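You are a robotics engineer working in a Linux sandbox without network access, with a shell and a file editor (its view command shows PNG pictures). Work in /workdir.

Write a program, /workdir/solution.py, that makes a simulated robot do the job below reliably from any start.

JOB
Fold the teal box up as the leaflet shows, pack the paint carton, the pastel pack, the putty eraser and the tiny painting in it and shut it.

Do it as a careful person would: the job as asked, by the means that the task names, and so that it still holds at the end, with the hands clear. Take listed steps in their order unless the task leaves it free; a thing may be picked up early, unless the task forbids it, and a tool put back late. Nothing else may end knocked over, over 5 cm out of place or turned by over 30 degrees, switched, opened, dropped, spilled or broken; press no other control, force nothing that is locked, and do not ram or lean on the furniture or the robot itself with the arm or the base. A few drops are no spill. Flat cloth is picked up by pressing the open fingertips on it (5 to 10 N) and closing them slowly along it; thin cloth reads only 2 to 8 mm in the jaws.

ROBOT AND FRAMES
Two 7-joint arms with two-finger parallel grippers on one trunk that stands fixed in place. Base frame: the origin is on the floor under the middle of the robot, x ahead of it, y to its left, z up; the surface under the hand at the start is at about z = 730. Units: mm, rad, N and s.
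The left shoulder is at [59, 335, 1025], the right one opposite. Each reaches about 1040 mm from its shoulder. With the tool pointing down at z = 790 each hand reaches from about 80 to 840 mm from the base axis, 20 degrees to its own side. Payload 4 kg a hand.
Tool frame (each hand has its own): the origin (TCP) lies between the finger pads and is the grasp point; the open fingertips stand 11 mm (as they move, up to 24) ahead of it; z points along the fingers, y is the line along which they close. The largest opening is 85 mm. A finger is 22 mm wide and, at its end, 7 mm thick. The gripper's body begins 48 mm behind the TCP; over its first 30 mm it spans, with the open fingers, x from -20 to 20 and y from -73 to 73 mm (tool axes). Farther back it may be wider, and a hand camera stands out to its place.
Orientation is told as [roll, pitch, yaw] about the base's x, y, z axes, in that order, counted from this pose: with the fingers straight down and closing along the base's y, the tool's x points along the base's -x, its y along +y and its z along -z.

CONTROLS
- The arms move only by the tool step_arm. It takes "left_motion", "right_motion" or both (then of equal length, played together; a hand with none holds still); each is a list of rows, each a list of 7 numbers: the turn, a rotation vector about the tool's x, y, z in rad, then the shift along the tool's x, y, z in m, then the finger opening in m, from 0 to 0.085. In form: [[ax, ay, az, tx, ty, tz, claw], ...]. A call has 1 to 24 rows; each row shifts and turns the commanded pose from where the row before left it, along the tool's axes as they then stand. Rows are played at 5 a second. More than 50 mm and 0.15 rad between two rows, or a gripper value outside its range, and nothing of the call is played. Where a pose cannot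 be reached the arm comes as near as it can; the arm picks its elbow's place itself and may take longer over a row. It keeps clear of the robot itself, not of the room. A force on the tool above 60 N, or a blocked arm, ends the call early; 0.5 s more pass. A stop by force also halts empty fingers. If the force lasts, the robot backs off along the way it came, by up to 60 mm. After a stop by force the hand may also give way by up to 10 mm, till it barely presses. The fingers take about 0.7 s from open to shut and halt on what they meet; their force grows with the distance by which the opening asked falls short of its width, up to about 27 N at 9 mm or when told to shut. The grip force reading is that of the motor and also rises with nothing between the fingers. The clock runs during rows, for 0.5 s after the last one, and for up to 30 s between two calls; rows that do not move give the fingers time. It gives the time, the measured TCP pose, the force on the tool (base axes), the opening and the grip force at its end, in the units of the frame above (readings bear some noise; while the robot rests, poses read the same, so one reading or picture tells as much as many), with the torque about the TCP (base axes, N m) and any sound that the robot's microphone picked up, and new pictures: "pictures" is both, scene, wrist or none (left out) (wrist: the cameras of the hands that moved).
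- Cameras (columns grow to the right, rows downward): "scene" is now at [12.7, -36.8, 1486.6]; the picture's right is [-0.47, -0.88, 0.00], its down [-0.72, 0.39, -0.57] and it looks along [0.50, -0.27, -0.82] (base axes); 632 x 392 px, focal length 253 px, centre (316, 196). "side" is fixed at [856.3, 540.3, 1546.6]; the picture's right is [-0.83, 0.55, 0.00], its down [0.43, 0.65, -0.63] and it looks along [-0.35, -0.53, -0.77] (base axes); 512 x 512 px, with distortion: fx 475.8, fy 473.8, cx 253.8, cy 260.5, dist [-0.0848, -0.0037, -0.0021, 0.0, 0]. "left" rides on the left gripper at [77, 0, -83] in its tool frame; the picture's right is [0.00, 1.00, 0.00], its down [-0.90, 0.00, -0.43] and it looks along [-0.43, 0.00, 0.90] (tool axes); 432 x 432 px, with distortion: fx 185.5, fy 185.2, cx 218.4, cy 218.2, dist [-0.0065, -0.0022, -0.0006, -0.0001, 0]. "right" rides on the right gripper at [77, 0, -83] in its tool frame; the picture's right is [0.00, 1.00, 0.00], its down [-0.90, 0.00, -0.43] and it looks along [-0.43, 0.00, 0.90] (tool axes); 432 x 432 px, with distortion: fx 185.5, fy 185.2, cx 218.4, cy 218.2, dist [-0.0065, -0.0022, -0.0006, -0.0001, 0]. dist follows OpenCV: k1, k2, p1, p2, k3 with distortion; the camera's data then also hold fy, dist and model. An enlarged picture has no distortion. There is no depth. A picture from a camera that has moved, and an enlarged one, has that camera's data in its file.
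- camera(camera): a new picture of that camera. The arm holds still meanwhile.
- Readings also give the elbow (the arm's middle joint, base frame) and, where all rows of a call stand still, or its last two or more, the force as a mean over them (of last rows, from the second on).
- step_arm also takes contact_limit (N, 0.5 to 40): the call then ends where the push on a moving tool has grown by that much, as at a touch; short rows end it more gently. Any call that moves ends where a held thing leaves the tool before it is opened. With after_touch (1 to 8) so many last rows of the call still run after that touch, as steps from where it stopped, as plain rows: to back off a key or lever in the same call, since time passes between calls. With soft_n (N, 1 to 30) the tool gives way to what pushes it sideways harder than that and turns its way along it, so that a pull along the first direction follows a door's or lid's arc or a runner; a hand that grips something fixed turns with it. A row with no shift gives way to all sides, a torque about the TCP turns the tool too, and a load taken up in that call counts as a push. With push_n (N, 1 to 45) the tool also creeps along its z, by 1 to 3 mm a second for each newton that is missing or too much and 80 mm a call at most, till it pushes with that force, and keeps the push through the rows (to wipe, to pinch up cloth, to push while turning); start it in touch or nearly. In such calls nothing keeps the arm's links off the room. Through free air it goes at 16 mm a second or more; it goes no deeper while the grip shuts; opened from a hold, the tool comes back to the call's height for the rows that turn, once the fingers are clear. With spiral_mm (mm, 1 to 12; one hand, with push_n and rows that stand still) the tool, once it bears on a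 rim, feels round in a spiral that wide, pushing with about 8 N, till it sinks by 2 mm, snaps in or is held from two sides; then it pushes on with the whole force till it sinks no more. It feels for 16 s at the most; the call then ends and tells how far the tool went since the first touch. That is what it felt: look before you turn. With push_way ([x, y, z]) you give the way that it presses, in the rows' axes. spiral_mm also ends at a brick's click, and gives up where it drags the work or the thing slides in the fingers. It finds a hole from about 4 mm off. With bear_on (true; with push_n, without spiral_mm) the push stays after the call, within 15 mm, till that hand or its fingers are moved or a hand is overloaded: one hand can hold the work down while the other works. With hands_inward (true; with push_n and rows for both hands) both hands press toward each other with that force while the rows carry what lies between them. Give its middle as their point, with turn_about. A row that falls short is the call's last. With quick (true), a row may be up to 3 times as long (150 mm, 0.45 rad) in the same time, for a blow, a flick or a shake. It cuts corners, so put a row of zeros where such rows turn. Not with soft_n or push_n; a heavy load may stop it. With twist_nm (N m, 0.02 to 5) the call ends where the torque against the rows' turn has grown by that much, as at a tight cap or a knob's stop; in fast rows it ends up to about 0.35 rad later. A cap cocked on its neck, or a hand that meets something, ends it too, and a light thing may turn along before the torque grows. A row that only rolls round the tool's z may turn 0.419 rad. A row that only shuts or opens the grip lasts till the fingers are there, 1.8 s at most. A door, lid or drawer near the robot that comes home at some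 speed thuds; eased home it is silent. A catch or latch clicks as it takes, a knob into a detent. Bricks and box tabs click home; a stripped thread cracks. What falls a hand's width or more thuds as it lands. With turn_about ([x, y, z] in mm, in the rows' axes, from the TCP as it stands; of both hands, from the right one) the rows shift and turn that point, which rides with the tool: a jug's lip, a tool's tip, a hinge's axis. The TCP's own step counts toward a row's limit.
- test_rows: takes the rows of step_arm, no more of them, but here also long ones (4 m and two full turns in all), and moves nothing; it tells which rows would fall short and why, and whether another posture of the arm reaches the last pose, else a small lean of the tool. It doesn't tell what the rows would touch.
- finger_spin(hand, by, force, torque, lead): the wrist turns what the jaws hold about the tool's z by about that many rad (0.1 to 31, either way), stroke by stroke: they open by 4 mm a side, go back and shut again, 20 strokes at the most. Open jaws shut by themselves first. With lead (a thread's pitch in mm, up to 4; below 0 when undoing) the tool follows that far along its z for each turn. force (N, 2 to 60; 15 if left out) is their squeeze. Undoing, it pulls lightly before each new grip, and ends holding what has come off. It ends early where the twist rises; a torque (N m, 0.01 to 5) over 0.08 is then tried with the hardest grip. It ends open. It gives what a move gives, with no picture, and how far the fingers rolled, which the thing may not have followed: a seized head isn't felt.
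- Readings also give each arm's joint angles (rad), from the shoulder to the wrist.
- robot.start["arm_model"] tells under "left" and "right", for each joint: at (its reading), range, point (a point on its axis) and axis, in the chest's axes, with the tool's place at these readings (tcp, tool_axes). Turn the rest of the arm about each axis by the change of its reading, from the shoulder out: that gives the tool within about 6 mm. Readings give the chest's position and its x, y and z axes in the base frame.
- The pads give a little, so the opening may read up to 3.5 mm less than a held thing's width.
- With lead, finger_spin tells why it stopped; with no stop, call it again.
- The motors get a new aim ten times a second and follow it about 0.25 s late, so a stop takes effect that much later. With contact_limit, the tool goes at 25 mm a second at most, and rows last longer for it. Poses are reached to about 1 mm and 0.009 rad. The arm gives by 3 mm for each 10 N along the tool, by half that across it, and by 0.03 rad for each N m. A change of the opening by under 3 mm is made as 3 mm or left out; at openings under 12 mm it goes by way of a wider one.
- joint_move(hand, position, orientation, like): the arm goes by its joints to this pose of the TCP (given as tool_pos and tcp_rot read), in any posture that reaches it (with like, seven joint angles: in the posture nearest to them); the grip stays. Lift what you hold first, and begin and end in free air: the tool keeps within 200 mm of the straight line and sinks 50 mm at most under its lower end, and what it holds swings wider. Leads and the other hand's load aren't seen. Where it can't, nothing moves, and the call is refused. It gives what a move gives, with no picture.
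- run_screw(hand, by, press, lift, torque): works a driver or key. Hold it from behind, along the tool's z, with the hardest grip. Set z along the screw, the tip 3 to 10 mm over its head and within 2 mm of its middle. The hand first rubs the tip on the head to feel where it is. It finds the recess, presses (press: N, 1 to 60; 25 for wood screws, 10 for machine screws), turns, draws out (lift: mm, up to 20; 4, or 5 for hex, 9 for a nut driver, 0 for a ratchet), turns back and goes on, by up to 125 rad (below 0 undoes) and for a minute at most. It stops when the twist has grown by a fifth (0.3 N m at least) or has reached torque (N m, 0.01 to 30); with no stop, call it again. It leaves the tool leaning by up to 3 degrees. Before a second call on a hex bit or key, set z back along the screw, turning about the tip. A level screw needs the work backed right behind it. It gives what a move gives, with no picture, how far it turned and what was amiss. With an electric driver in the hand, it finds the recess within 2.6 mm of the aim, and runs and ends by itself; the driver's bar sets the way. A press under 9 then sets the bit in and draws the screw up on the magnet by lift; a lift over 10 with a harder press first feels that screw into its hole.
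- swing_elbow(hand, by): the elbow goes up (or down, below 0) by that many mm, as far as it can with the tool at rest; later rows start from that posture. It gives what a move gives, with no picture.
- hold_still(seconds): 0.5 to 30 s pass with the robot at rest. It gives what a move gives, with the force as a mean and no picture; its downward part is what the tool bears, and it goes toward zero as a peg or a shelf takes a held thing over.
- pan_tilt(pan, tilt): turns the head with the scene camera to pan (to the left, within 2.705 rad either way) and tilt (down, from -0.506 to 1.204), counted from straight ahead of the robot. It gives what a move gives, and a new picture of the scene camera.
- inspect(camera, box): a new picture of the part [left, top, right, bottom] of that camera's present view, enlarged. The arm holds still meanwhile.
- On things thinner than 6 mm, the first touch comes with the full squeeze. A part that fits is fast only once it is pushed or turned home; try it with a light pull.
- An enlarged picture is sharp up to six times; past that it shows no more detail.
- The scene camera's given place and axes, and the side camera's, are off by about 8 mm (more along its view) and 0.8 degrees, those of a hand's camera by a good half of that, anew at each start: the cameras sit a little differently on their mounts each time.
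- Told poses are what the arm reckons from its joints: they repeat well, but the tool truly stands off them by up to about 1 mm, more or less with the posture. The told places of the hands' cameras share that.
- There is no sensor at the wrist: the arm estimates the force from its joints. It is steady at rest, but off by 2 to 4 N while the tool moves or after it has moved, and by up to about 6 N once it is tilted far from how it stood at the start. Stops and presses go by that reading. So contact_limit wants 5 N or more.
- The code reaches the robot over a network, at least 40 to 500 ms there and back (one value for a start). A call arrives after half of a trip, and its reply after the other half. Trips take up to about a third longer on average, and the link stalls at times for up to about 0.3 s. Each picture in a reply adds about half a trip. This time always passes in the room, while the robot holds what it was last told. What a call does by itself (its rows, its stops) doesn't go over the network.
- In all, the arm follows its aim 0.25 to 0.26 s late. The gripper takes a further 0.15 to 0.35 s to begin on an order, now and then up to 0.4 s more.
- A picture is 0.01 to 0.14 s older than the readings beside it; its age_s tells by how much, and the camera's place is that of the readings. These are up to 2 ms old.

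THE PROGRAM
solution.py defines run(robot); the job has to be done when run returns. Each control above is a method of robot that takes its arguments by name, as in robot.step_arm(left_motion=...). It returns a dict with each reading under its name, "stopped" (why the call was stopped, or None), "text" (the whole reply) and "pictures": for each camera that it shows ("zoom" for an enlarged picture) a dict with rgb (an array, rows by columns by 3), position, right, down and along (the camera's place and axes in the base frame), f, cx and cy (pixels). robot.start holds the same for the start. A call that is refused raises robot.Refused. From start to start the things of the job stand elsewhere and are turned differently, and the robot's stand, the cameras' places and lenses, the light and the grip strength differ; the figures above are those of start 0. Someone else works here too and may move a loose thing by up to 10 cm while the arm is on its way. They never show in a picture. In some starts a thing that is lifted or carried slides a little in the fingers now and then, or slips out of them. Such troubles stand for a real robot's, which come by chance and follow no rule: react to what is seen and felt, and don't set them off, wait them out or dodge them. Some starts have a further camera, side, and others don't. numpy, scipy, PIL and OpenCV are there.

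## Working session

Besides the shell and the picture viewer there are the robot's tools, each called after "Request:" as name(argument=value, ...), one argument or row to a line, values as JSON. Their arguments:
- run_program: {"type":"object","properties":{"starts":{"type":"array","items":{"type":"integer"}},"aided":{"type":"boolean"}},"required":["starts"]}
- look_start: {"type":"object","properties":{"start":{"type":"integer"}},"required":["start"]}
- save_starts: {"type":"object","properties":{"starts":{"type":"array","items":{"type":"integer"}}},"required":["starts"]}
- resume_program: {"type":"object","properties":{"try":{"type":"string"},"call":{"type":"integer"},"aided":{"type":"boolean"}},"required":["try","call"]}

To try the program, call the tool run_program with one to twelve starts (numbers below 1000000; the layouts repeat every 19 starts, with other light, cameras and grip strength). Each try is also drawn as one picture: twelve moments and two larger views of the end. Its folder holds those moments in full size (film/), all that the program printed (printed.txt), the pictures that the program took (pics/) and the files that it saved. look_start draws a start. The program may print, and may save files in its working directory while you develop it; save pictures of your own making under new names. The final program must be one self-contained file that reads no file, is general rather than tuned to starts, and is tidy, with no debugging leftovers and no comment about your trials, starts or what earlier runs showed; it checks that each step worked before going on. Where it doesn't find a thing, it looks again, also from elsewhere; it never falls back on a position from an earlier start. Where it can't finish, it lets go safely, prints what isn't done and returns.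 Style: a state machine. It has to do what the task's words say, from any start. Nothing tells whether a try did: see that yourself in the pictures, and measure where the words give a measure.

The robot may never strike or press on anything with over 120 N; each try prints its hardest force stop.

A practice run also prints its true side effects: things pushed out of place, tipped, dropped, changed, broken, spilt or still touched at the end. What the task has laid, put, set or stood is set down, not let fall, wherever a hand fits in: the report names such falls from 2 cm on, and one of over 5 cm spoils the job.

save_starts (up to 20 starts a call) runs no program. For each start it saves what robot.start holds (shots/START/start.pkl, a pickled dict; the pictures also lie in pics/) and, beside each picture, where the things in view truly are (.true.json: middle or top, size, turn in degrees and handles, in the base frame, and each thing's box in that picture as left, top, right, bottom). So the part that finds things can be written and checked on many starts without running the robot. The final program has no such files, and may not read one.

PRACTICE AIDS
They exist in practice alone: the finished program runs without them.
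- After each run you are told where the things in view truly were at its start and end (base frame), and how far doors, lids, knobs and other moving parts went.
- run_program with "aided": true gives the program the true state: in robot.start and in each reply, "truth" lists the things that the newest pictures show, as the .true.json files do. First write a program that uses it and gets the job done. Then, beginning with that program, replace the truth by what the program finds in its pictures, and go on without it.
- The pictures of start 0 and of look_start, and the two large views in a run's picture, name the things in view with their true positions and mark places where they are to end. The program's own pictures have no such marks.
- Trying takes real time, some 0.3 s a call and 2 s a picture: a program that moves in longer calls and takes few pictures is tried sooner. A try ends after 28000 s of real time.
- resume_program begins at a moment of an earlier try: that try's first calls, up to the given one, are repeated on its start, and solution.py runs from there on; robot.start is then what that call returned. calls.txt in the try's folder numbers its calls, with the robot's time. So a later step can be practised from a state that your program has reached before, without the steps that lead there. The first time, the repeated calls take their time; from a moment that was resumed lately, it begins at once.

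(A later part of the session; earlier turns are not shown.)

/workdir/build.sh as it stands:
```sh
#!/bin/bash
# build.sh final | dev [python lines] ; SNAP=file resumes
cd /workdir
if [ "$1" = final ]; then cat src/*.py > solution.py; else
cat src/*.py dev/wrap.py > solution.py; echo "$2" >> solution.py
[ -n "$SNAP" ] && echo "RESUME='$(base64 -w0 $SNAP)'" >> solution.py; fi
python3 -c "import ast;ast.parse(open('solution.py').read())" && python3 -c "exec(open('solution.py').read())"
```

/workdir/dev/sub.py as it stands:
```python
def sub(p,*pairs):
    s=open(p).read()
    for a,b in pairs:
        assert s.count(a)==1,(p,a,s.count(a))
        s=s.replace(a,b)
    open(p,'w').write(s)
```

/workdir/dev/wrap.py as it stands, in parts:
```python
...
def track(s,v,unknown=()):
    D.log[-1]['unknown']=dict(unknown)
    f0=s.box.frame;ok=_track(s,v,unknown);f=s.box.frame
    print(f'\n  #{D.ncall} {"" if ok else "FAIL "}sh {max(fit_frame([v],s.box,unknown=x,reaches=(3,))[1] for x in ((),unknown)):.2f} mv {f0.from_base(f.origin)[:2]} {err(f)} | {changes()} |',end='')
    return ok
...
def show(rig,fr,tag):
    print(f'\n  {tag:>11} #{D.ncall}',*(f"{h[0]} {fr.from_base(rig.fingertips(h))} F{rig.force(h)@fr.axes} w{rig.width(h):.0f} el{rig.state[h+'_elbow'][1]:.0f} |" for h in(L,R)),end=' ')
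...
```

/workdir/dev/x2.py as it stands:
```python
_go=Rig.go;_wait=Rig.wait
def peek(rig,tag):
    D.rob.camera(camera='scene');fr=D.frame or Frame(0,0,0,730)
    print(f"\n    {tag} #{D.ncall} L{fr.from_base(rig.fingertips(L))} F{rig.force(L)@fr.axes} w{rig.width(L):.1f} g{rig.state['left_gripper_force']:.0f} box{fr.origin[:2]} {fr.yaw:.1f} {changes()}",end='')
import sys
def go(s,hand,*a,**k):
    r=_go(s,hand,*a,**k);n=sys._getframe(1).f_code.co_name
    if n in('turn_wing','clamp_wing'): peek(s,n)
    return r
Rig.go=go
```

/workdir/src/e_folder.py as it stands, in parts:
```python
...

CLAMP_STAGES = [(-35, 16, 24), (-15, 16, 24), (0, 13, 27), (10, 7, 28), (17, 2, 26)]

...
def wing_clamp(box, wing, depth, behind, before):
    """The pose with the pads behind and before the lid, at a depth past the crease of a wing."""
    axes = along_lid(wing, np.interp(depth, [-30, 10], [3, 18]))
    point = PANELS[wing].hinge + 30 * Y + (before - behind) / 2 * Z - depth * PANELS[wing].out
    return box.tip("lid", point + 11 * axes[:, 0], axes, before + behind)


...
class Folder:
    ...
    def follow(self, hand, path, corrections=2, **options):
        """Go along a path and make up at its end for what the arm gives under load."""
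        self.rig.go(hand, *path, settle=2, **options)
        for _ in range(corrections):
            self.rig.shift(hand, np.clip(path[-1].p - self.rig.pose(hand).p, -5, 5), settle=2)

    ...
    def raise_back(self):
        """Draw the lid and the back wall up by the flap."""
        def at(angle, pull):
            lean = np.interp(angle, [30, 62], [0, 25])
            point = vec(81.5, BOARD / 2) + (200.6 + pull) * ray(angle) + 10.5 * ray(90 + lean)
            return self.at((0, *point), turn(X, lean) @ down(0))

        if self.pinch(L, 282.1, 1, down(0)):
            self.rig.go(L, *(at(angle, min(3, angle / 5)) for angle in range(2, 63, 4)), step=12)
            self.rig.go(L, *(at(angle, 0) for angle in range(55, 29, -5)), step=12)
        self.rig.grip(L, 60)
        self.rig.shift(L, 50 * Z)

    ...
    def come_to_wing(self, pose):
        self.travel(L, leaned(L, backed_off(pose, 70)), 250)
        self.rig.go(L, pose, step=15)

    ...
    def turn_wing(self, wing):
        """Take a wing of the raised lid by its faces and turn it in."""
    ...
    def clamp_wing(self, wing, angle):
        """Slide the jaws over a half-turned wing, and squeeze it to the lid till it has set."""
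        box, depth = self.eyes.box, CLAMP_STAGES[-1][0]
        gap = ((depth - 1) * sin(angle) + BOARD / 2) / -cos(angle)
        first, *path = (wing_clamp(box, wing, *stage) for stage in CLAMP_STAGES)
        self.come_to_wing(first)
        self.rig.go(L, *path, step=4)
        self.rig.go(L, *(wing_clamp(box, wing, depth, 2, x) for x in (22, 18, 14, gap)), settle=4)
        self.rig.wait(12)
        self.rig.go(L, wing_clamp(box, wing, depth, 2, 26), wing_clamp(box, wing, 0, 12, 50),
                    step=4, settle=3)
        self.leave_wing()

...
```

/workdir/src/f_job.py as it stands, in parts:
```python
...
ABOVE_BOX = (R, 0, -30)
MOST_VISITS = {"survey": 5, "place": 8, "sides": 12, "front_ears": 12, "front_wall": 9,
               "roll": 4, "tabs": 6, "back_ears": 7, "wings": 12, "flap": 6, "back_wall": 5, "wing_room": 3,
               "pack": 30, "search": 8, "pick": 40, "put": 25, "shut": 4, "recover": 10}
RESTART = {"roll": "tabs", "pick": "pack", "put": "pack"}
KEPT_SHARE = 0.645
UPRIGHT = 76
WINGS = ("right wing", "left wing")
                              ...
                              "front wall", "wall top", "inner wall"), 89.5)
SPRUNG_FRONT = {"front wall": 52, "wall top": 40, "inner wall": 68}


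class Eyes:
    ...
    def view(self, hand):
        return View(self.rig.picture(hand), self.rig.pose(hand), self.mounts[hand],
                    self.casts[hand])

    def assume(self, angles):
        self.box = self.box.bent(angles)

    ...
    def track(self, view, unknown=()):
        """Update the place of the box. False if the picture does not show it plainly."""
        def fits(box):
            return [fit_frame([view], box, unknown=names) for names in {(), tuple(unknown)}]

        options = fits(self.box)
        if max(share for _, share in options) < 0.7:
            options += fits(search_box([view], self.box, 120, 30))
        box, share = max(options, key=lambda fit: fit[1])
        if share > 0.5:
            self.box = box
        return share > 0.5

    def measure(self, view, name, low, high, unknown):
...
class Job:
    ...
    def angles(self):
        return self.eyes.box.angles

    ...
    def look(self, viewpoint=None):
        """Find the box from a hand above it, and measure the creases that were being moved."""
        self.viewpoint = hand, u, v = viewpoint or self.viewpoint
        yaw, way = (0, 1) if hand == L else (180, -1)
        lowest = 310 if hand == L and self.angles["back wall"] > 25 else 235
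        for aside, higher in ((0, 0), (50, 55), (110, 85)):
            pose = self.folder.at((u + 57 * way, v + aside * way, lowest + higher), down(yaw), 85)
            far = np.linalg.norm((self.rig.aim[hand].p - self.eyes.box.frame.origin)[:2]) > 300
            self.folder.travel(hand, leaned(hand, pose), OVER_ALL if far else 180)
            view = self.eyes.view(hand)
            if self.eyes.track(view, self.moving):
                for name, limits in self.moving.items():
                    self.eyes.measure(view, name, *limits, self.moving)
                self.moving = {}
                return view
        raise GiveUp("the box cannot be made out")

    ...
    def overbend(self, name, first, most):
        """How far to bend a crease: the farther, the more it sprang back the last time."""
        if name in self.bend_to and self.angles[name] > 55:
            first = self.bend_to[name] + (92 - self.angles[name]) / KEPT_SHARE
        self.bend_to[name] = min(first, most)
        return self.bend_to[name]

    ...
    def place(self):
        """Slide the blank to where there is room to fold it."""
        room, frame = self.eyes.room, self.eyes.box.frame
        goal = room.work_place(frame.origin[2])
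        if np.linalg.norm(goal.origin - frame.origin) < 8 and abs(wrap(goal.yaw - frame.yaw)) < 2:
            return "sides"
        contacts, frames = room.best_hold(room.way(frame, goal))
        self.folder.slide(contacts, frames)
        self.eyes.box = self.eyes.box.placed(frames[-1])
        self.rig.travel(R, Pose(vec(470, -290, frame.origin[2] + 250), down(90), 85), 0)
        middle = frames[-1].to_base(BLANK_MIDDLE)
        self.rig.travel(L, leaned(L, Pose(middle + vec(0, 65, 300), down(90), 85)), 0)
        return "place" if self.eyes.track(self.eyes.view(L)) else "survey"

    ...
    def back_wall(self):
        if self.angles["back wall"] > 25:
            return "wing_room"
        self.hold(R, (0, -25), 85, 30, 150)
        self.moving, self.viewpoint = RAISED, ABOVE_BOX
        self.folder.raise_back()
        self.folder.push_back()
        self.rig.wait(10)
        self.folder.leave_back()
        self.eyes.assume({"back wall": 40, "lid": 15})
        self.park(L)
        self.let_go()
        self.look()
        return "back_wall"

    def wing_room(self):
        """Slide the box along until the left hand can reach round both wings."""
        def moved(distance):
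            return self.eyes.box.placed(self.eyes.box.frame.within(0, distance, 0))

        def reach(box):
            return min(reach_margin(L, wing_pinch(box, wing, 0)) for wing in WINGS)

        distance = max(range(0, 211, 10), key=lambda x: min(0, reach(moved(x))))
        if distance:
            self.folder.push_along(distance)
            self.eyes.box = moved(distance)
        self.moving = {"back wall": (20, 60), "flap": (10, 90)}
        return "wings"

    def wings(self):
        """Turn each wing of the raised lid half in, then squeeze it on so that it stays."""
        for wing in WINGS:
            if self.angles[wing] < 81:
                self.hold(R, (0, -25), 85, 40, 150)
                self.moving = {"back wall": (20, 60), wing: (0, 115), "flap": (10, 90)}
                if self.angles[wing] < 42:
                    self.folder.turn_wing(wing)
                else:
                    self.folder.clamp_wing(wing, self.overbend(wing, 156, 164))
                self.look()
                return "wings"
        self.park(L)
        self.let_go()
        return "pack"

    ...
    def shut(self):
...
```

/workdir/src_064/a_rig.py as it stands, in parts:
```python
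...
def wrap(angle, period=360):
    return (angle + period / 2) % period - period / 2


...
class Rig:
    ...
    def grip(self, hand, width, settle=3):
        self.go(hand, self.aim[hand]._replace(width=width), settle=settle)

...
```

```bash
cd /workdir && sed -n 338,358p src/f_job.py; ls runs | tail -5; ls runs/067*; cat runs/067*/log.txt | cut -c1-260 | head -80
```

```text
        self.face_front()
        self.moving = {"front wall": (22, 95)}
        self.rig.clicks = 0
        if self.folder.roll_front():
            self.folder.seat_front()
            self.holding = None
            self.park(L)
        else:
            self.folder.withdraw(R)
        return "tabs"

    def front_locked(self):
        """See whether the front wall stands by itself."""
        self.eyes.assume(LOCKED_FRONT)
        self.moving = {"front wall": (22, 95)}
        self.look()
        locked = self.angles["front wall"] > UPRIGHT
        self.eyes.assume(LOCKED_FRONT if locked else SPRUNG_FRONT)
        return locked

    def tabs(self):
064_start121
064_start124
065_start130
066_start124
067_start124
calls.txt
film
film.png
log.txt
pics
printed.txt
snap_0295_wing_room.bin
snap_0298_wings.bin
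snap_0320_wings.bin
snap_0335_wings.bin
snap_0349_wings.bin
snap_0362_wings.bin
snap_0366_pack.bin
snap_0368_pick.bin
snap_0373_put.bin
snap_0375_pack.bin
snap_0377_pick.bin
snap_0379_pick.bin
snap_0384_put.bin
snap_0392_pack.bin
snap_0394_pick.bin
snap_0399_put.bin
snap_0407_pack.bin
snap_0409_pick.bin
snap_0414_put.bin
snap_0422_pack.bin
snap_0424_pick.bin
snap_0429_put.bin
snap_0437_pack.bin
snap_0439_shut.bin
snap_0474_done.bin
solution.py
views.pkl

== wing_room #295 t693
   push_along #298 l [ -9.9 404.7 259.3] F[ 3.2  0.1 -2. ] w85 el470 | r [ -0.5 -65.9  59.7] F[-1.6 -0.7  1.7] w85 el-101 | 
== wings #298 t700
  #301 sh 0.83 mv [-1.   0.7] err [ 0.1 -0. ] 0.3 | LBE=87 LS=89 BW=38 LFE=90 LID=14 FW=89 WT=88 RBE=88 RS=89 FL=48 IW=91 RFE=90 | BW 37/38 FL 61/48
  #305 sh 0.67 mv [0.8 0.2] err [ 0.7 -0.1] 0.3 |  |
  come_to_wing #308 l [123.3 186.7 117.6] F[4.  1.1 0.7] w45 el479 | r [  0.9 -24.9   7.7] F[-0.7 -1.6 39.4] w86 el-45 | 
    turn_wing #310 L[123.  187.  116.9] F[ 1.3  0.  -1.6] w2.9 g29 box[455.4 116.6] -1.3 
    turn_wing #312 L[ 95.3 165.4 134.8] F[ 7.9  1.7 -0.8] w4.4 g30 box[454.8 117.6] -0.8 BW=40 LID=12 FL=46 RWg=94
    turn_wing #315 L[110.4 168.2 132.5] F[-2.7  3.7 -0.2] w3.1 g28 box[454.6 117.6] -0.9 RWg=58
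  #320 sh 0.70 mv [-1.1  1.1] err [0.1 0.2] 0.5 |  | BW 36/39 RWg 49/58? FL 44/46
== wings #320 t752
  come_to_wing #323 l [143.2 180.2 114. ] F[ 0.9 -0.4  0.1] w40 el499 | r [  1.2 -25.2   7.2] F[-0.8 -1.2 39.2] w86 el-45 | 
    clamp_wing #325 L[ 90.7 173.7 116.7] F[ 4.8 -0.  -1.4] w28.3 g0 box[454.6 117.4] -0.9 BW=37 LID=14 RWg=123
    clamp_wing #327 L[ 89.6 180.3 112. ] F[3.1 1.1 0.2] w12.5 g6 box[454.6 117.4] -0.9 RWg=151
    clamp_wing #330 L[106.3 168.8 121.9] F[ 2.2  2.7 -0.2] w61.9 g0 box[454.4 117.4] -0.9 RWg=90
  #335 sh 0.72 mv [-0.2  0.4] err [-0.   0.6] 0.5 |  | BW 36/38 RWg 86/90? FL 46/46
== wings #335 t792
  come_to_wing #337 l [-124.7  187.9  117.2] F[ 1.2 -1.5  0.7] w45 el709 | r [  1.2 -25.5   7.2] F[-0.6 -0.9 38.6] w86 el-45 | 
    turn_wing #339 L[-125.2  187.8  116.6] F[ 0.5  1.2 -1.8] w2.9 g29 box[454.6 117.4] -0.9 
    turn_wing #341 L[-93.7 166.1 133.4] F[5.  0.4 0. ] w3.1 g29 box[454.4 117.4] -0.9 LWg=97
    turn_wing #344 L[-112.5  169.5  131.4] F[-0.7 -3.4 -1.4] w2.9 g28 box[454.2 117.4] -0.8 LWg=58
  #349 sh 0.53 mv [-0.1 -1. ] err [ 0.1 -0.3] 0.4 |  | BW 35/37 LWg 56/58? FL 47/46
== wings #349 t826
  come_to_wing #351 l [-143.2  184.4  112.3] F[3.7 1.7 0. ] w40 el729 | r [  1.2 -24.7   7.1] F[-0.9 -1.  38.6] w86 el-46 | 
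    clamp_wing #353 L[-95.3 174.1 114.6] F[-2.5  0.7  0.7] w28.3 g0 box[454.6 117.2] -1.1 LWg=120
    clamp_wing #355 L[-94.1 181.6 109. ] F[-1.9 -0.8 -0.7] w12.7 g8 box[454.6 117.2] -1.1 LWg=142
    clamp_wing #358 L[-110.8  169.2  119.9] F[ 1.8 -0.7 -0.5] w61.9 g0 box[455.2 117.4] -1.4 BW=40 LWg=86
  #362 sh 0.63 mv [ 1.3 -4. ] err [ 0.7 -4.4] 0.2 |  | BW 36/40 LWg 84/86? FL 46/45
== wings #362 t857
== pack #366 t866
  #368 sh 0.82 mv [-0.5  1. ] err [ 1.7 -0.7] 0.1 |  | BW 30/39 LID 16/13
== pick #368 t870 <pastel q0.69 e[ 1.  -0.6] -1> <paint  q0.87 e[ 0.7 -0.1] 0>
== put #373 t882
   STOP 375 stopped in row 8 (right hand): the held thing left the tool; the commanded pose is now the measured one

== pack #375 t885
  #377 sh 0.87 mv [-0.2 -0.1] err [ 1.5 -0.7] 0.2 |  | BW 30/39 LID 16/13
== pick #377 t889 <putty  q0.65 e[-1.1 -0. ] 0> <paint  q0.90 e[-0.1 -0.5] 0>
== pick #379 t894 <tiny p q0.90 e[0.1 0.5] -0> <paint  q0.76 e[ 0.4 -0.6] -0>
== put #384 t904 (check_grip z40.5 w28.1 g34) [paint  q0.44 off[ 0. -1.] e[1.  0.9] 1] (leave z8.9 w28.1 g34)
== pack #392 t919
  #394 sh 0.82 mv [0.1 0.2] err [ 1.6 -0.6] 0.2 |  | BW 30/39 LID 16/13 [paint  q0.84 off[2.  1.6] e[-3.2 -1.3] -0]
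== pick #394 t923 <tiny p q0.76 e[0.1 0.5] -0> <pastel q0.88 e[ 1.4 -0.7] 0>
== put #399 t935 (check_grip z41.2 w48.1 g34) [pastel q0.53 off[ 1. -1.] e[-0.   0.1] 1] (leave z9.6 w48.1 g34)
== pack #407 t950
  #409 sh 0.81 mv [-0.  -0.2] err [ 1.5 -0.7] 0.2 |  | BW 30/39 LID 16/13 [paint  q0.83 off[1.9 2.1] e[-3.  -0.9] 0] [pastel q0.89 off[ 1.  -0.5] e[0.  0.1] -0]
== pick #409 t954 <tiny p q0.86 e[-1.3  0.9] 0> <putty  q0.71 e[-0.7 -0.2] 0>
== put #414 t965 (check_grip z40.7 w45.2 g34) [putty  q0.54 off[ 1.6 -2. ] e[-1.5  1.5] -0] (leave z9.3 w45.2 g34)
== pack #422 t983
  #424 sh 0.83 mv [-0.  -0.1] err [ 1.5 -0.8] 0.1 |  | BW 30/39 LID 16/13 [paint  q0.83 off[2.  1.6] e[-3.  -0.4] 0] [pastel q0.73 off[-0.5 -0. ] e[ 1.6 -0.4] 0] [putty  q0.58 off[1.5 0.5] e[-0.8 -2.4] 1]
== pick #424 t987 <tiny p q0.83 e[-0.3 -1. ] -0>
== put #429 t998 (check_grip z39.9 w69.9 g34) [tiny p q0.60 off[ 0.6 -2.5] e[-0.1  0.1] -0] (leave z8.6 w69.9 g34)
== pack #437 t1016
  #439 sh 0.81 mv [-0.1  0.1] err [ 1.4 -0.7] 0.1 |  | BW 30/39 LID 15/13 [paint  q0.85 off[0.9 2. ] e[-2.1 -1. ] -0] [pastel q0.55 off[-0.5  0.5] e[ 1.5 -1. ] 2] [putty  q0.54 off[0.9 3. ] e[-0.4 -5. ] 3] [tiny p q0.64 off[1.5 0. ] e[-0.4  0. ] 1]
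== shut #439 t1018
    push_back #445 l [ 0.7 83.9 59.8] F[0.1 2.4 1.4] w0 el640 | r [ -0.1 -93.3  37.7] F[ 0.6 -2.2  2. ] w0 el-75 | LBE=89 BW=86 LID=22 RBE=89 [-1.3  0.3]
     roll_lid #448 l [-0.2 47.4 58.3] F[ 2.1  2.4 -0.7] w82 el423 | r [ -0.4 -93.1  37.9] F[ 0.6 -2.7  2.6] w0 el-75 | BW=90 LID=69 [-1.   0.7]
  #453 sh 0.89 mv [-0.9 -1.3] err [0.4 0.7] 0.1 | LWg=87 | LID 68/69
    tuck_flap #464 l [ 0.  44.7 45.4] F[2.9 0.9 1.2] w78 el296 | r [  0.1 -92.1  53.5] F[0.2 0.4 1.3] w0 el-3 | BW=87 LID=92 FL=88 [-0.4 -1.9]
    press_lid #470 l [ -0.3  64.9 104.4] F[ 1.4  0.7 -1.9] w77 el314 | r [  0.8 -55.3 109.4] F[-0.3  0.3  2.1] w0 el-10 | 
  #473 sh 0.76 mv [ 1.  -1.7] err [1.3 0.2] 0.1 | LID=94 WT=86 FL=86 IW=94 | LID 91/94
END done #474 t1100 LBE=89 LS=89 BW=87 LWg=88 LFE=90 LID=94 FW=89 WT=86 RBE=89 RS=89 FL=86 IW=94 RFE=90 RWg=90
```

```bash
cd /workdir && for d in runs/06[0-4]*; do grep -A6 "== back_wall" $d/log.txt | grep -o "| BW [0-9]*/[0-9?]* LID [0-9]*/[0-9?]*" | head -1; done | sort | uniq -c; grep -h -A8 "== back_wall" runs/064_start124/log.txt | cut -c1-220 | head -20
```

```text
      1 | BW 29/41 LID 16/0?
      1 | BW 30/40 LID 15/
      1 | BW 30/88? LID 16/0
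      1 | BW 30/90? LID 14/0
      1 | BW 32/89? LID 14/0
      2 | BW 32/90? LID 15/
      1 | BW 36/82? LID 15/14
      1 | BW 36/82? LID 15/17
      1 | BW 37/81? LID 15/15
      1 | BW 38/42 LID 5/0
      1 | BW 38/81? LID 15/15
      1 | BW 38/81? LID 16/15
      1 | BW 38/82? LID 15/16
      1 | BW 38/82? LID 16/16
      1 | BW 38/84? LID 15/16
      1 | BW 39/82? LID 15/16
      1 | BW 42/83? LID 6/13
      1 | BW 44/83? LID 6/15
      1 | BW 46/82? LID 4/16
      1 | BW 46/83? LID 6/16
== back_wall #327 t748
  #334 sh 0.78 mv [-1.4 -1.7] err [0.1 0.2] -0.0 |  |
  #338 sh 0.76 mv [0.7 0.3] err [0.4 0.4] 0.3 |  |
        pinch #341 l [ -0.2 282.2  13.5] F[1.9 2.6 1.2] w3 el489 | r [  0.2 -25.    7.6] F[-2.1 -3.2 28.8] w86 el-72 | 
   raise_back #346 l [ -0.5 255.2 168. ] F[ 0.9  0.1 -1.7] w60 el472 | r [  0.5 -24.5   7.4] F[-1.4 -2.4 28.4] w86 el-72 | FL=48 [-0.2  0.1]
    push_back #352 l [ 0.1 82.5 59.1] F[0.  4.8 4.7] w0 el578 | r [  1.4 -27.9   7.5] F[-0.4 -5.8 30.9] w86 el-72 | LBE=89 BW=82 LID=28 [ 0.3 -4.2]
   leave_back #355 l [  1.  340.5 149.1] F[1.1 1.1 0.2] w0 el525 | r [  1.4 -27.5   7.5] F[-0.5 -5.1 30.6] w86 el-72 | 
  #362 sh 0.77 mv [ 1.2 -4.6] err [ 1.3 -0.5] -0.1 | LBE=87 LID=16 | BW 38/82? LID 15/16
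== back_wall #362 t835
== pack #362 t835
  #364 sh 0.81 mv [-0.3  0.1] err [ 1.  -0.4] -0.1 |  | BW 39/82? LID 15/16
== pick #364 t837 <paint  q0.81 e[ 0.7 -0.1] 0>
== put #369 t849 (check_grip z41.9 w28.1 g34) [paint  q0.40 off[ 0. -1.] e[0.9 0.8] 1] (leave z9.2 w28.1 g34)
== pack #377 t865
  #379 sh 0.77 mv [0.4 0.2] err [ 1.4 -0.2] -0.1 | BW=40 | BW 38/40? LID 16/16 [paint  q0.90 off[1.  0.5] e[-1.3 -1.4] -1]
== pick #379 t869 <tiny p q0.67 e[0.3 1. ] 0> <pastel q0.87 e[ 1.4 -0.7] 0>
== put #384 t880 (check_grip z40.4 w48.1 g34) [pastel q0.45 off[ 0.  -0.5] e[ 0.9 -0.3] 1] (leave z8.9 w48.1 g33)
```

```bash
cd /workdir && cat dev/sub.py && python3 - <<'EOF'
exec(open('dev/sub.py').read())
sub('src/e_folder.py',
("(10, 7, 28), (17, 2, 26)]","(10, 7, 28), (21, 2, 26)]"),
("np.interp(depth, [-30, 10], [3, 18]))","np.interp(depth, [-30, 15], [3, 20]))"),
("""        self.come_to_wing(first)
        self.rig.go(L, *path, step=4)
        self.rig.go(L, *(wing_clamp(box, wing, depth, 2, x) for x in (22, 18, 14, gap)), settle=4)
""","""        shut = wing_clamp(box, wing, depth, 2, gap)
        self.come_to_wing(first)
        self.follow(L, [*path, shut._replace(width=path[-1].width)], 1, step=4)
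        self.rig.grip(L, shut.width, settle=4)
"""))
sub('src/f_job.py',
('''        """Update the place of the box. False if the picture does not show it plainly."""''',
 '''        """Update the place of the box if the picture shows it plainly. Returns how well it fits."""'''),
("""        if share > 0.5:
            self.box = box
        return share > 0.5
""","""        if share > PLAIN:
            self.box = box
        return share
"""),
("KEPT_SHARE = 0.645\n","PLAIN = 0.5\nKEPT_SHARE = 0.645\n"),
('''SPRUNG_FRONT = {"front wall": 52, "wall top": 40, "inner wall": 68}
''','''SPRUNG_FRONT = {"front wall": 52, "wall top": 40, "inner wall": 68}
SPRUNG_BACK = {"back wall": 40, "lid": 15}
'''),
('self.angles["back wall"] > 25 else 235','self.angles["back wall"] > 15 else 235'),
("""            if self.eyes.track(view, self.moving):
""","""            # A box that is held down stays where it was, so less of it needs to show.
            if self.eyes.track(view, self.moving) > (0.3 if self.holding else PLAIN):
"""),
("""if self.eyes.track(self.eyes.view(L)) else""","""if self.eyes.track(self.eyes.view(L)) > PLAIN else"""),
("""        if self.angles["back wall"] > 25:
            return "wing_room\"""","""        if self.angles["back wall"] > 18:
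            return "wing_room\""""),
("""        self.eyes.assume({"back wall": 40, "lid": 15})
""","""        self.eyes.assume(SPRUNG_BACK)
"""),
("""        distance = max(range(0, 211, 10)""","""        self.eyes.assume(SPRUNG_BACK)
        distance = max(range(0, 211, 10)"""),
("""        self.moving = {"back wall": (20, 60), "flap": (10, 90)}
""","""        self.moving = {"back wall": (20, 60)}
"""),
("""                self.moving = {"back wall": (20, 60), wing: (0, 115), "flap": (10, 90)}
                if self.angles[wing] < 42:
                    self.folder.turn_wing(wing)
                else:
                    self.folder.clamp_wing(wing, self.overbend(wing, 156, 164))
""","""                if self.angles[wing] < 42:
                    self.moving = {"back wall": (20, 60), wing: (0, 75)}
                    self.folder.turn_wing(wing)
                else:
                    self.moving = {"back wall": (20, 60), wing: (44, 115)}
                    self.folder.clamp_wing(wing, self.overbend(wing, 154, 161))
"""),
("""MOST_VISITS = {"survey": 5, "place": 8, "sides": 12, "front_ears": 12, "front_wall": 9,
               "roll": 4, "tabs": 6, "back_ears": 7, "wings": 12, "flap": 6, "back_wall": 5, "wing_room": 3,
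               "pack": 30, "search": 8, "pick": 40, "put": 25, "shut": 4, "recover": 10}
""","""MOST_VISITS = {"survey": 5, "place": 8, "sides": 12, "front_ears": 12, "front_wall": 9,
               "roll": 4, "tabs": 6, "back_ears": 7, "flap": 6, "back_wall": 5, "wing_room": 3,
               "wings": 12, "pack": 30, "search": 8, "pick": 40, "put": 25, "shut": 4,
               "recover": 10}
"""))
sub('dev/wrap.py',('{"" if ok else "FAIL "}','{"" if ok>0.5 else "FAIL "}'))
sub('dev/x2.py',("if n in('turn_wing','clamp_wing'): peek(s,n)","if n in('turn_wing','clamp_wing') or sys._getframe(2).f_code.co_name=='clamp_wing' and n=='grip': peek(s,n)"))
EOF
cat dev/dry.py | head -70; python3 dev/dry.py "[(450,60,0),(363,24,0),(406,-19,0),(413,138,-11),(496,131,0),(542,66,0)]" 2>&1 | tail -30
```

```text
def sub(p,*pairs):
    s=open(p).read()
    for a,b in pairs:
        assert s.count(a)==1,(p,a,s.count(a))
        s=s.replace(a,b)
    open(p,'w').write(s)
import sys,os,pickle,time
exec(''.join(open('/workdir/src/'+f).read() for f in sorted(os.listdir('/workdir/src'))))
np.set_printoptions(precision=2,suppress=True,linewidth=200)
st=pickle.load(open('/workdir/shots/0/start.pkl','rb'));AM=st['arm_model'];CH=np.array(st['chest position'])
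M={h:{k:np.array(v,float) for k,v in AM[h].items() if k in('point','axis','at','range','tcp','tool_axes')} for h in (L,R)}
for m in M.values():
    m['axis']/=np.linalg.norm(m['axis'],axis=1,keepdims=True)
    m['K']=np.array([np.cross(np.eye(3),a) for a in m['axis']]);m['K2']=m['K']@m['K']
    u,_,v=np.linalg.svd(m['tool_axes'].T);m['T']=u@v
I3=np.eye(3)
def fk(h,q):
    m=M[h];d=q-m['at'];r=I3+np.sin(d)[:,None,None]*m['K']+(1-np.cos(d))[:,None,None]*m['K2']
    Rm=I3;t=np.zeros(3);P=np.empty((7,3));A=np.empty((7,3))
    for i in range(7):
        p=m['point'][i];P[i]=Rm@p+t;A[i]=Rm@m['axis'][i];t=P[i]-Rm@r[i]@p;Rm=Rm@r[i]
    return Rm@m['tcp']+t+CH,Rm@m['T'],P+CH,A
def ik(h,q,p,Q,n=25):
    rg=M[h]['range'];q=np.array(q,float)
    for i in range(n):
        p0,Q0,P,A=fk(h,q);E=Q@Q0.T
        w=0.5*np.array([E[2,1]-E[1,2],E[0,2]-E[2,0],E[1,0]-E[0,1]]) if np.trace(E)>2.5 else Rotation.from_matrix(E).as_rotvec()
        e=np.concatenate([(p-p0)/1000,w*.3]);err=np.sqrt(e@e)*1000
        if err<0.5:break
        D=p0-P;J=np.vstack([np.array([A[:,1]*D[:,2]-A[:,2]*D[:,1],A[:,2]*D[:,0]-A[:,0]*D[:,2],A[:,0]*D[:,1]-A[:,1]*D[:,0]])/1000,A.T*.3])
        d=J.T@np.linalg.solve(J@J.T+1e-5*np.eye(6),e)
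        stuck=((q<=rg[:,0])&(d<0))|((q>=rg[:,1])&(d>0))
        if stuck.any(): J[:,stuck]=0;d=J.T@np.linalg.solve(J@J.T+1e-4*np.eye(6),e)
        q=np.clip(q+d*min(1,.2/max(abs(d).max(),1e-9)),rg[:,0],rg[:,1])
    return q,err,P
def segd(a,b,c,d):
    t=np.linspace(0,1,9)[:,None];return np.linalg.norm((a+t*(b-a))[:,None]-(c+t*(d-c))[None],axis=2).min()
class Fake:
    class Refused(Exception):pass
    def __init__(s):
        s.q={h:np.array(HOME_POSTURE[h]) for h in(L,R)};s.c={};s.w={L:85,R:85};s.bad={};s.P={};s.near={};s.elbow=0
        for h,y in((L,300),(R,-290)):
            s.c[h]=(vec(470,y,1000),down(90));s.q[h],_,s.P[h]=ik(h,s.q[h],*s.c[h],100)
        s.start=s.state()
    def state(s):
        d=dict(stopped=None,text='',time=0)
        for h in(L,R):
            d[h+'_tool_pos']=s.c[h][0];d[h+'_tcp_rot']=Rotation.from_matrix(s.c[h][1]@down(0).T).as_euler('xyz')
            d[h+'_width']=s.w[h]+(3 if s.tag()in('pinch','raise_front','turn_wing') else 18 if s.tag()=='take' else 0);d[h+'_wrist_force']=np.zeros(3)
        return d
    def tag(s,full=False):
        f=sys._getframe();names=[]
        while f:
            n=f.f_code.co_name;o=f.f_locals.get('self')
            if isinstance(o,(Folder,Packer,Job)) and n not in('step','follow','fold_flat'): names.append(n+(':'+''.join(w[0] for w in f.f_locals['name'].split()) if full and n in('lift','bend','swing_ear') else ''))
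            f=f.f_back
        return '<'.join(names) if full else next((n for n in names if n!='travel'),'')
    def step_arm(s,**k):
        rows={h:k[h+'_motion'] for h in(L,R) if h+'_motion' in k}
        for i in range(len(next(iter(rows.values())))):
            for h in rows:
                r=np.array(rows[h][i]);s.w[h]=r[6]*1000
                if not r[:6].any(): continue
                p,Q=s.c[h];s.c[h]=(p+Q@r[3:6]*1000,Q@Rotation.from_rotvec(r[:3]).as_matrix())
                s.q[h],e,s.P[h]=ik(h,s.q[h],*s.c[h]);rg=M[h]['range']
                if e>2:
                    t=h[0].upper()+' '+s.tag(True)+' j'+''.join(str(j+1) for j in range(7) if min(s.q[h][j]-rg[j,0],rg[j,1]-s.q[h][j])<1e-3);s.bad[t]=max(s.bad.get(t,0),e)
                s.elbow=min(s.elbow,s.P[R][3][1])
        return s.state()
    def hold_still(s,**k):return s.state()
    def joint_move(s,hand,position,orientation,like):
        s.c[hand]=(np.array(position),Rotation.from_euler('xyz',orientation).as_matrix()@down(0));s.q[hand],e,s.P[hand]=ik(hand,like,*s.c[hand],100)
        if e>2: s.bad['joint_move']=e
        return s.state()
def measure(s,v,name,lo,hi,_):
    a=s.box.angles;x=a[name]
(450, 60, 0) el-240 
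(363, 24, 0) el-273 
(406, -19, 0) el-278 
(413, 138, -11) el-236 
(496, 131, 0) el-227 
(542, 66, 0) el-235 
```

```bash
cd /workdir && SNAP=runs/066_start124/snap_0295_wing_room.bin ./build.sh dev "$(cat dev/x2.py)
STOP_AT='pack'" && echo ok
```

```text
ok
```

Request:
resume_program(
  try="066_start124",
  call=295,
  aided=true,
)

```text
start 124: the program ran to its end; ended at 871 s after 71 calls; force stops 0; side effects: none; picture: runs/068_start124/film.png
truly, at the start (base frame, mm): teal box middle [485.0, -21.0, 731.0], turned 4.0 degrees; paint carton middle [447.0, -363.0, 740.0], turned 146.0 degrees; teal box inside top [485.0, -19.0, 733.0], turned 4.0 degrees; pastel pack middle [601.0, -255.0, 739.0], turned 96.0 degrees; putty eraser middle [328.0, -189.0, 738.0], turned -65.0 degrees; tiny painting middle [424.0, -265.0, 738.0], turned 17.0 degrees; teal box left back ear middle [353.0, 76.0, 731.0], turned to 0.0 degrees (shut 90.0, open 0.0); teal box left side middle [360.0, -29.0, 731.0], turned to 0.0 degrees (shut 90.0, open 0.0); teal box back wall middle [478.0, 85.0, 731.0], turned to -0.0 degrees (shut 90.0, open 0.0); teal box left lid wing middle [356.0, 181.0, 731.0], turned to 0.0 degrees (shut 90.0, open 0.0); teal box left front ear middle [367.0, -136.0, 731.0], turned to -0.0 degrees (shut 90.0, open 0.0); teal box lid middle [472.0, 185.0, 731.0], turned to 0.0 degrees (shut 90.0, open 0.0); teal box front wall middle [492.0, -126.0, 731.0], turned to -0.0 degrees (shut 90.0, open 0.0); teal box wall top middle [494.0, -153.0, 731.0], turned to -0.0 degrees (shut 90.0, open 0.0); teal box right back ear middle [603.0, 93.0, 731.0], turned to 0.0 degrees (shut 90.0, open 0.0); teal box right side middle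 [611.0, -12.0, 731.0], turned to 0.0 degrees (shut 90.0, open 0.0)
truly, at the end (base frame, mm): teal box middle [453.0, 125.0, 731.0], turned -2.0 degrees; paint carton middle [447.0, -363.0, 740.0], turned 146.0 degrees; teal box inside top [453.0, 127.0, 733.0], turned -2.0 degrees; pastel pack middle [601.0, -255.0, 739.0], turned 96.0 degrees; putty eraser middle [328.0, -189.0, 738.0], turned -65.0 degrees; tiny painting middle [424.0, -265.0, 738.0], turned 17.0 degrees; teal box lid flap middle [459.0, 340.0, 899.0], turned to 44.6 degrees (shut 90.0, open 0.0); teal box wall top middle [451.0, 47.0, 780.0], turned to 87.7 degrees (shut 90.0, open 0.0); teal box front wall middle [451.0, 43.0, 756.0], turned to 89.4 degrees (shut 90.0, open 0.0); teal box inner wall middle [451.0, 51.0, 756.0], turned to 91.4 degrees (shut 90.0, open 0.0); teal box left front ear middle [379.0, 49.0, 756.0], turned to 89.6 degrees (shut 90.0, open 0.0); teal box lid middle [458.0, 293.0, 820.0], turned to 13.5 degrees (shut 90.0, open 0.0); teal box left lid wing middle [361.0, 284.0, 834.0], turned to 90.2 degrees (shut 90.0, open 0.0); teal box right lid wing middle [554.0, 279.0, 834.0], turned to 93.8 degrees (shut 90.0, open 0.0); teal box right side middle [555.0, 122.0, 756.0], turned to 89.1 degrees (shut 90.0, open 0.0); teal box left side middle [352.0, 128.0, 756.0], turned to 89.1 degrees (shut 90.0, open 0.0)
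truly, parts that move: teal box left back ear turns from 90 (shut) to 0 (open) degrees: 0 at the start, 0 to 86.8 on the way, 86.6 at the end; teal box left side turns from 90 (shut) to 0 (open) degrees: 0 at the start, 0 to 89.1 on the way, 89.1 at the end; teal box back wall turns from 90 (shut) to 0 (open) degrees: -0 at the start, -0 to 40.4 on the way, 37.2 at the end; teal box left lid wing turns from 90 (shut) to 0 (open) degrees: 0 at the start, 0 to 150.9 on the way, 90.2 at the end; teal box left front ear turns from 90 (shut) to 0 (open) degrees: -0 at the start, -0 to 89.6 on the way, 89.6 at the end; teal box lid turns from 90 (shut) to 0 (open) degrees: 0 at the start, 0 to 16.9 on the way, 13.5 at the end; teal box front wall turns from 90 (shut) to 0 (open) degrees: -0 at the start, -0 to 89.4 on the way, 89.4 at the end; teal box wall top turns from 90 (shut) to 0 (open) degrees: -0 at the start, -0 to 88.1 on the way, 87.7 at the end
END pack #366 t871 LBE=87 LS=89 BW=38 LWg=90 LFE=90 LID=14 FW=89 WT=88 RBE=88 RS=89 FL=45 IW=91 RFE=90 RWg=94 | survey1 place2 sides5 front_ears3 front_wall3 roll1 tabs1 back_ears3 flap3 back_wall2 wing_room1 wings5 | stops 0
```

```bash
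cd /workdir && cut -c1-230 runs/068*/log.txt; cp -r src src_068
```

```text
== wing_room #295 t693
   push_along #298 l [ -9.7 404.7 259.5] F[ 2.4  0.4 -2.2] w85 el470 | r [ -0.4 -54.2  59.2] F[-1.  -0.7  2.2] w85 el-96 | 
== wings #298 t700
  #301 sh 0.81 mv [-1.3  1.2] err [ 0.1 -0.5] 0.2 | LBE=87 LS=89 BW=38 LFE=90 LID=14 FW=89 WT=88 RBE=88 RS=89 FL=48 IW=91 RFE=90 | BW 38/38
  #305 sh 0.75 mv [0.3 1.1] err [0.3 0.3] 0.2 |  |
  come_to_wing #308 l [124.5 186.  119.2] F[ 3.7  1.6 -1.4] w45 el483 | r [  0.9 -25.2   7.6] F[-1.2 -2.9 39.4] w86 el-43 | 
    turn_wing #310 L[123.9 185.3 118.7] F[ 1.8  0.1 -2. ] w2.9 g29 box[455.6 127.6] -1.3 
    turn_wing #312 L[ 95.6 164.  135.4] F[8.6 1.8 0.1] w3.9 g29 box[455.2 128.4] -0.8 BW=40 LID=12 RWg=94
    turn_wing #315 L[111.5 166.9 133.5] F[ 1.7 -0.3 -1.4] w2.9 g29 box[455.6 128.4] -1.3 FL=45 RWg=58
  #320 sh 0.74 mv [0.4 1.1] err [0.1 0.6] 0.6 |  | BW 37/39 RWg 52/58?
== wings #320 t753
  come_to_wing #323 l [143.6 181.3 115.7] F[ 3.4  1.2 -0.9] w40 el504 | r [  0.6 -25.8   7.9] F[-1.  -0.7 39.4] w86 el-44 | 
    grip #327 L[ 85.5 181.  112.8] F[3.6 2.1 1.8] w12.5 g5 box[455.4 128.2] -1.1 BW=35 LID=17 RWg=156
    clamp_wing #330 L[107.3 169.1 123.3] F[ 1.8  2.6 -0.4] w61.6 g0 box[455.4 128.2] -1.1 BW=37 LID=14 RWg=94
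  #335 sh 0.69 mv [-0.4 -0.8] err [0.2 0. ] 0.4 |  | BW 36/37 RWg 88/94?
== wings #335 t795
  come_to_wing #337 l [-126.   189.8  116.6] F[ 2.   1.3 -1.4] w45 el720 | r [  0.7 -25.1   7.8] F[-0.8 -0.9 39.8] w86 el-44 | 
    turn_wing #339 L[-127.3  189.2  116.6] F[ 1.5  0.9 -0.8] w2.9 g29 box[455.6 128.2] -1.1 
    turn_wing #341 L[-93.1 167.6 134.1] F[ 4.3 -0.5 -2. ] w3.1 g29 box[455.4 128.4] -0.9 LWg=97
    turn_wing #344 L[-112.8  171.3  131.4] F[ 2.1 -2.  -1.7] w2.9 g29 box[454.8 128.6] -0.8 LWg=58
  #349 sh 0.63 mv [-0.6 -0.1] err [-0.2 -0.4] 0.6 |  | BW 35/36 LWg 60/58?
== wings #349 t828
  come_to_wing #351 l [-142.4  184.6  111.4] F[0.4 1.7 0.5] w40 el737 | r [  0.7 -24.6   7.6] F[-0.9 -0.3 38.9] w86 el-44 | 
    grip #355 L[-90.4 182.1 110.3] F[-3.7  0.4 -1.6] w12.5 g6 box[455.6 128.6] -1.3 LWg=151
    clamp_wing #358 L[-111.7  169.3  118.8] F[ 2.5  2.7 -1.6] w61.9 g0 box[455.8 128.6] -1.4 LWg=90
  #362 sh 0.61 mv [ 1.2 -1.7] err [ 0.4 -1.9] 0.4 |  | BW 35/38 LWg 89/90?
== wings #362 t862
END pack #366 t871 LBE=87 LS=89 BW=38 LWg=90 LFE=90 LID=14 FW=89 WT=88 RBE=88 RS=89 FL=45 IW=91 RFE=90 RWg=94
```

```bash
cd /workdir && ./build.sh dev "" && echo ok
```

```text
ok
```

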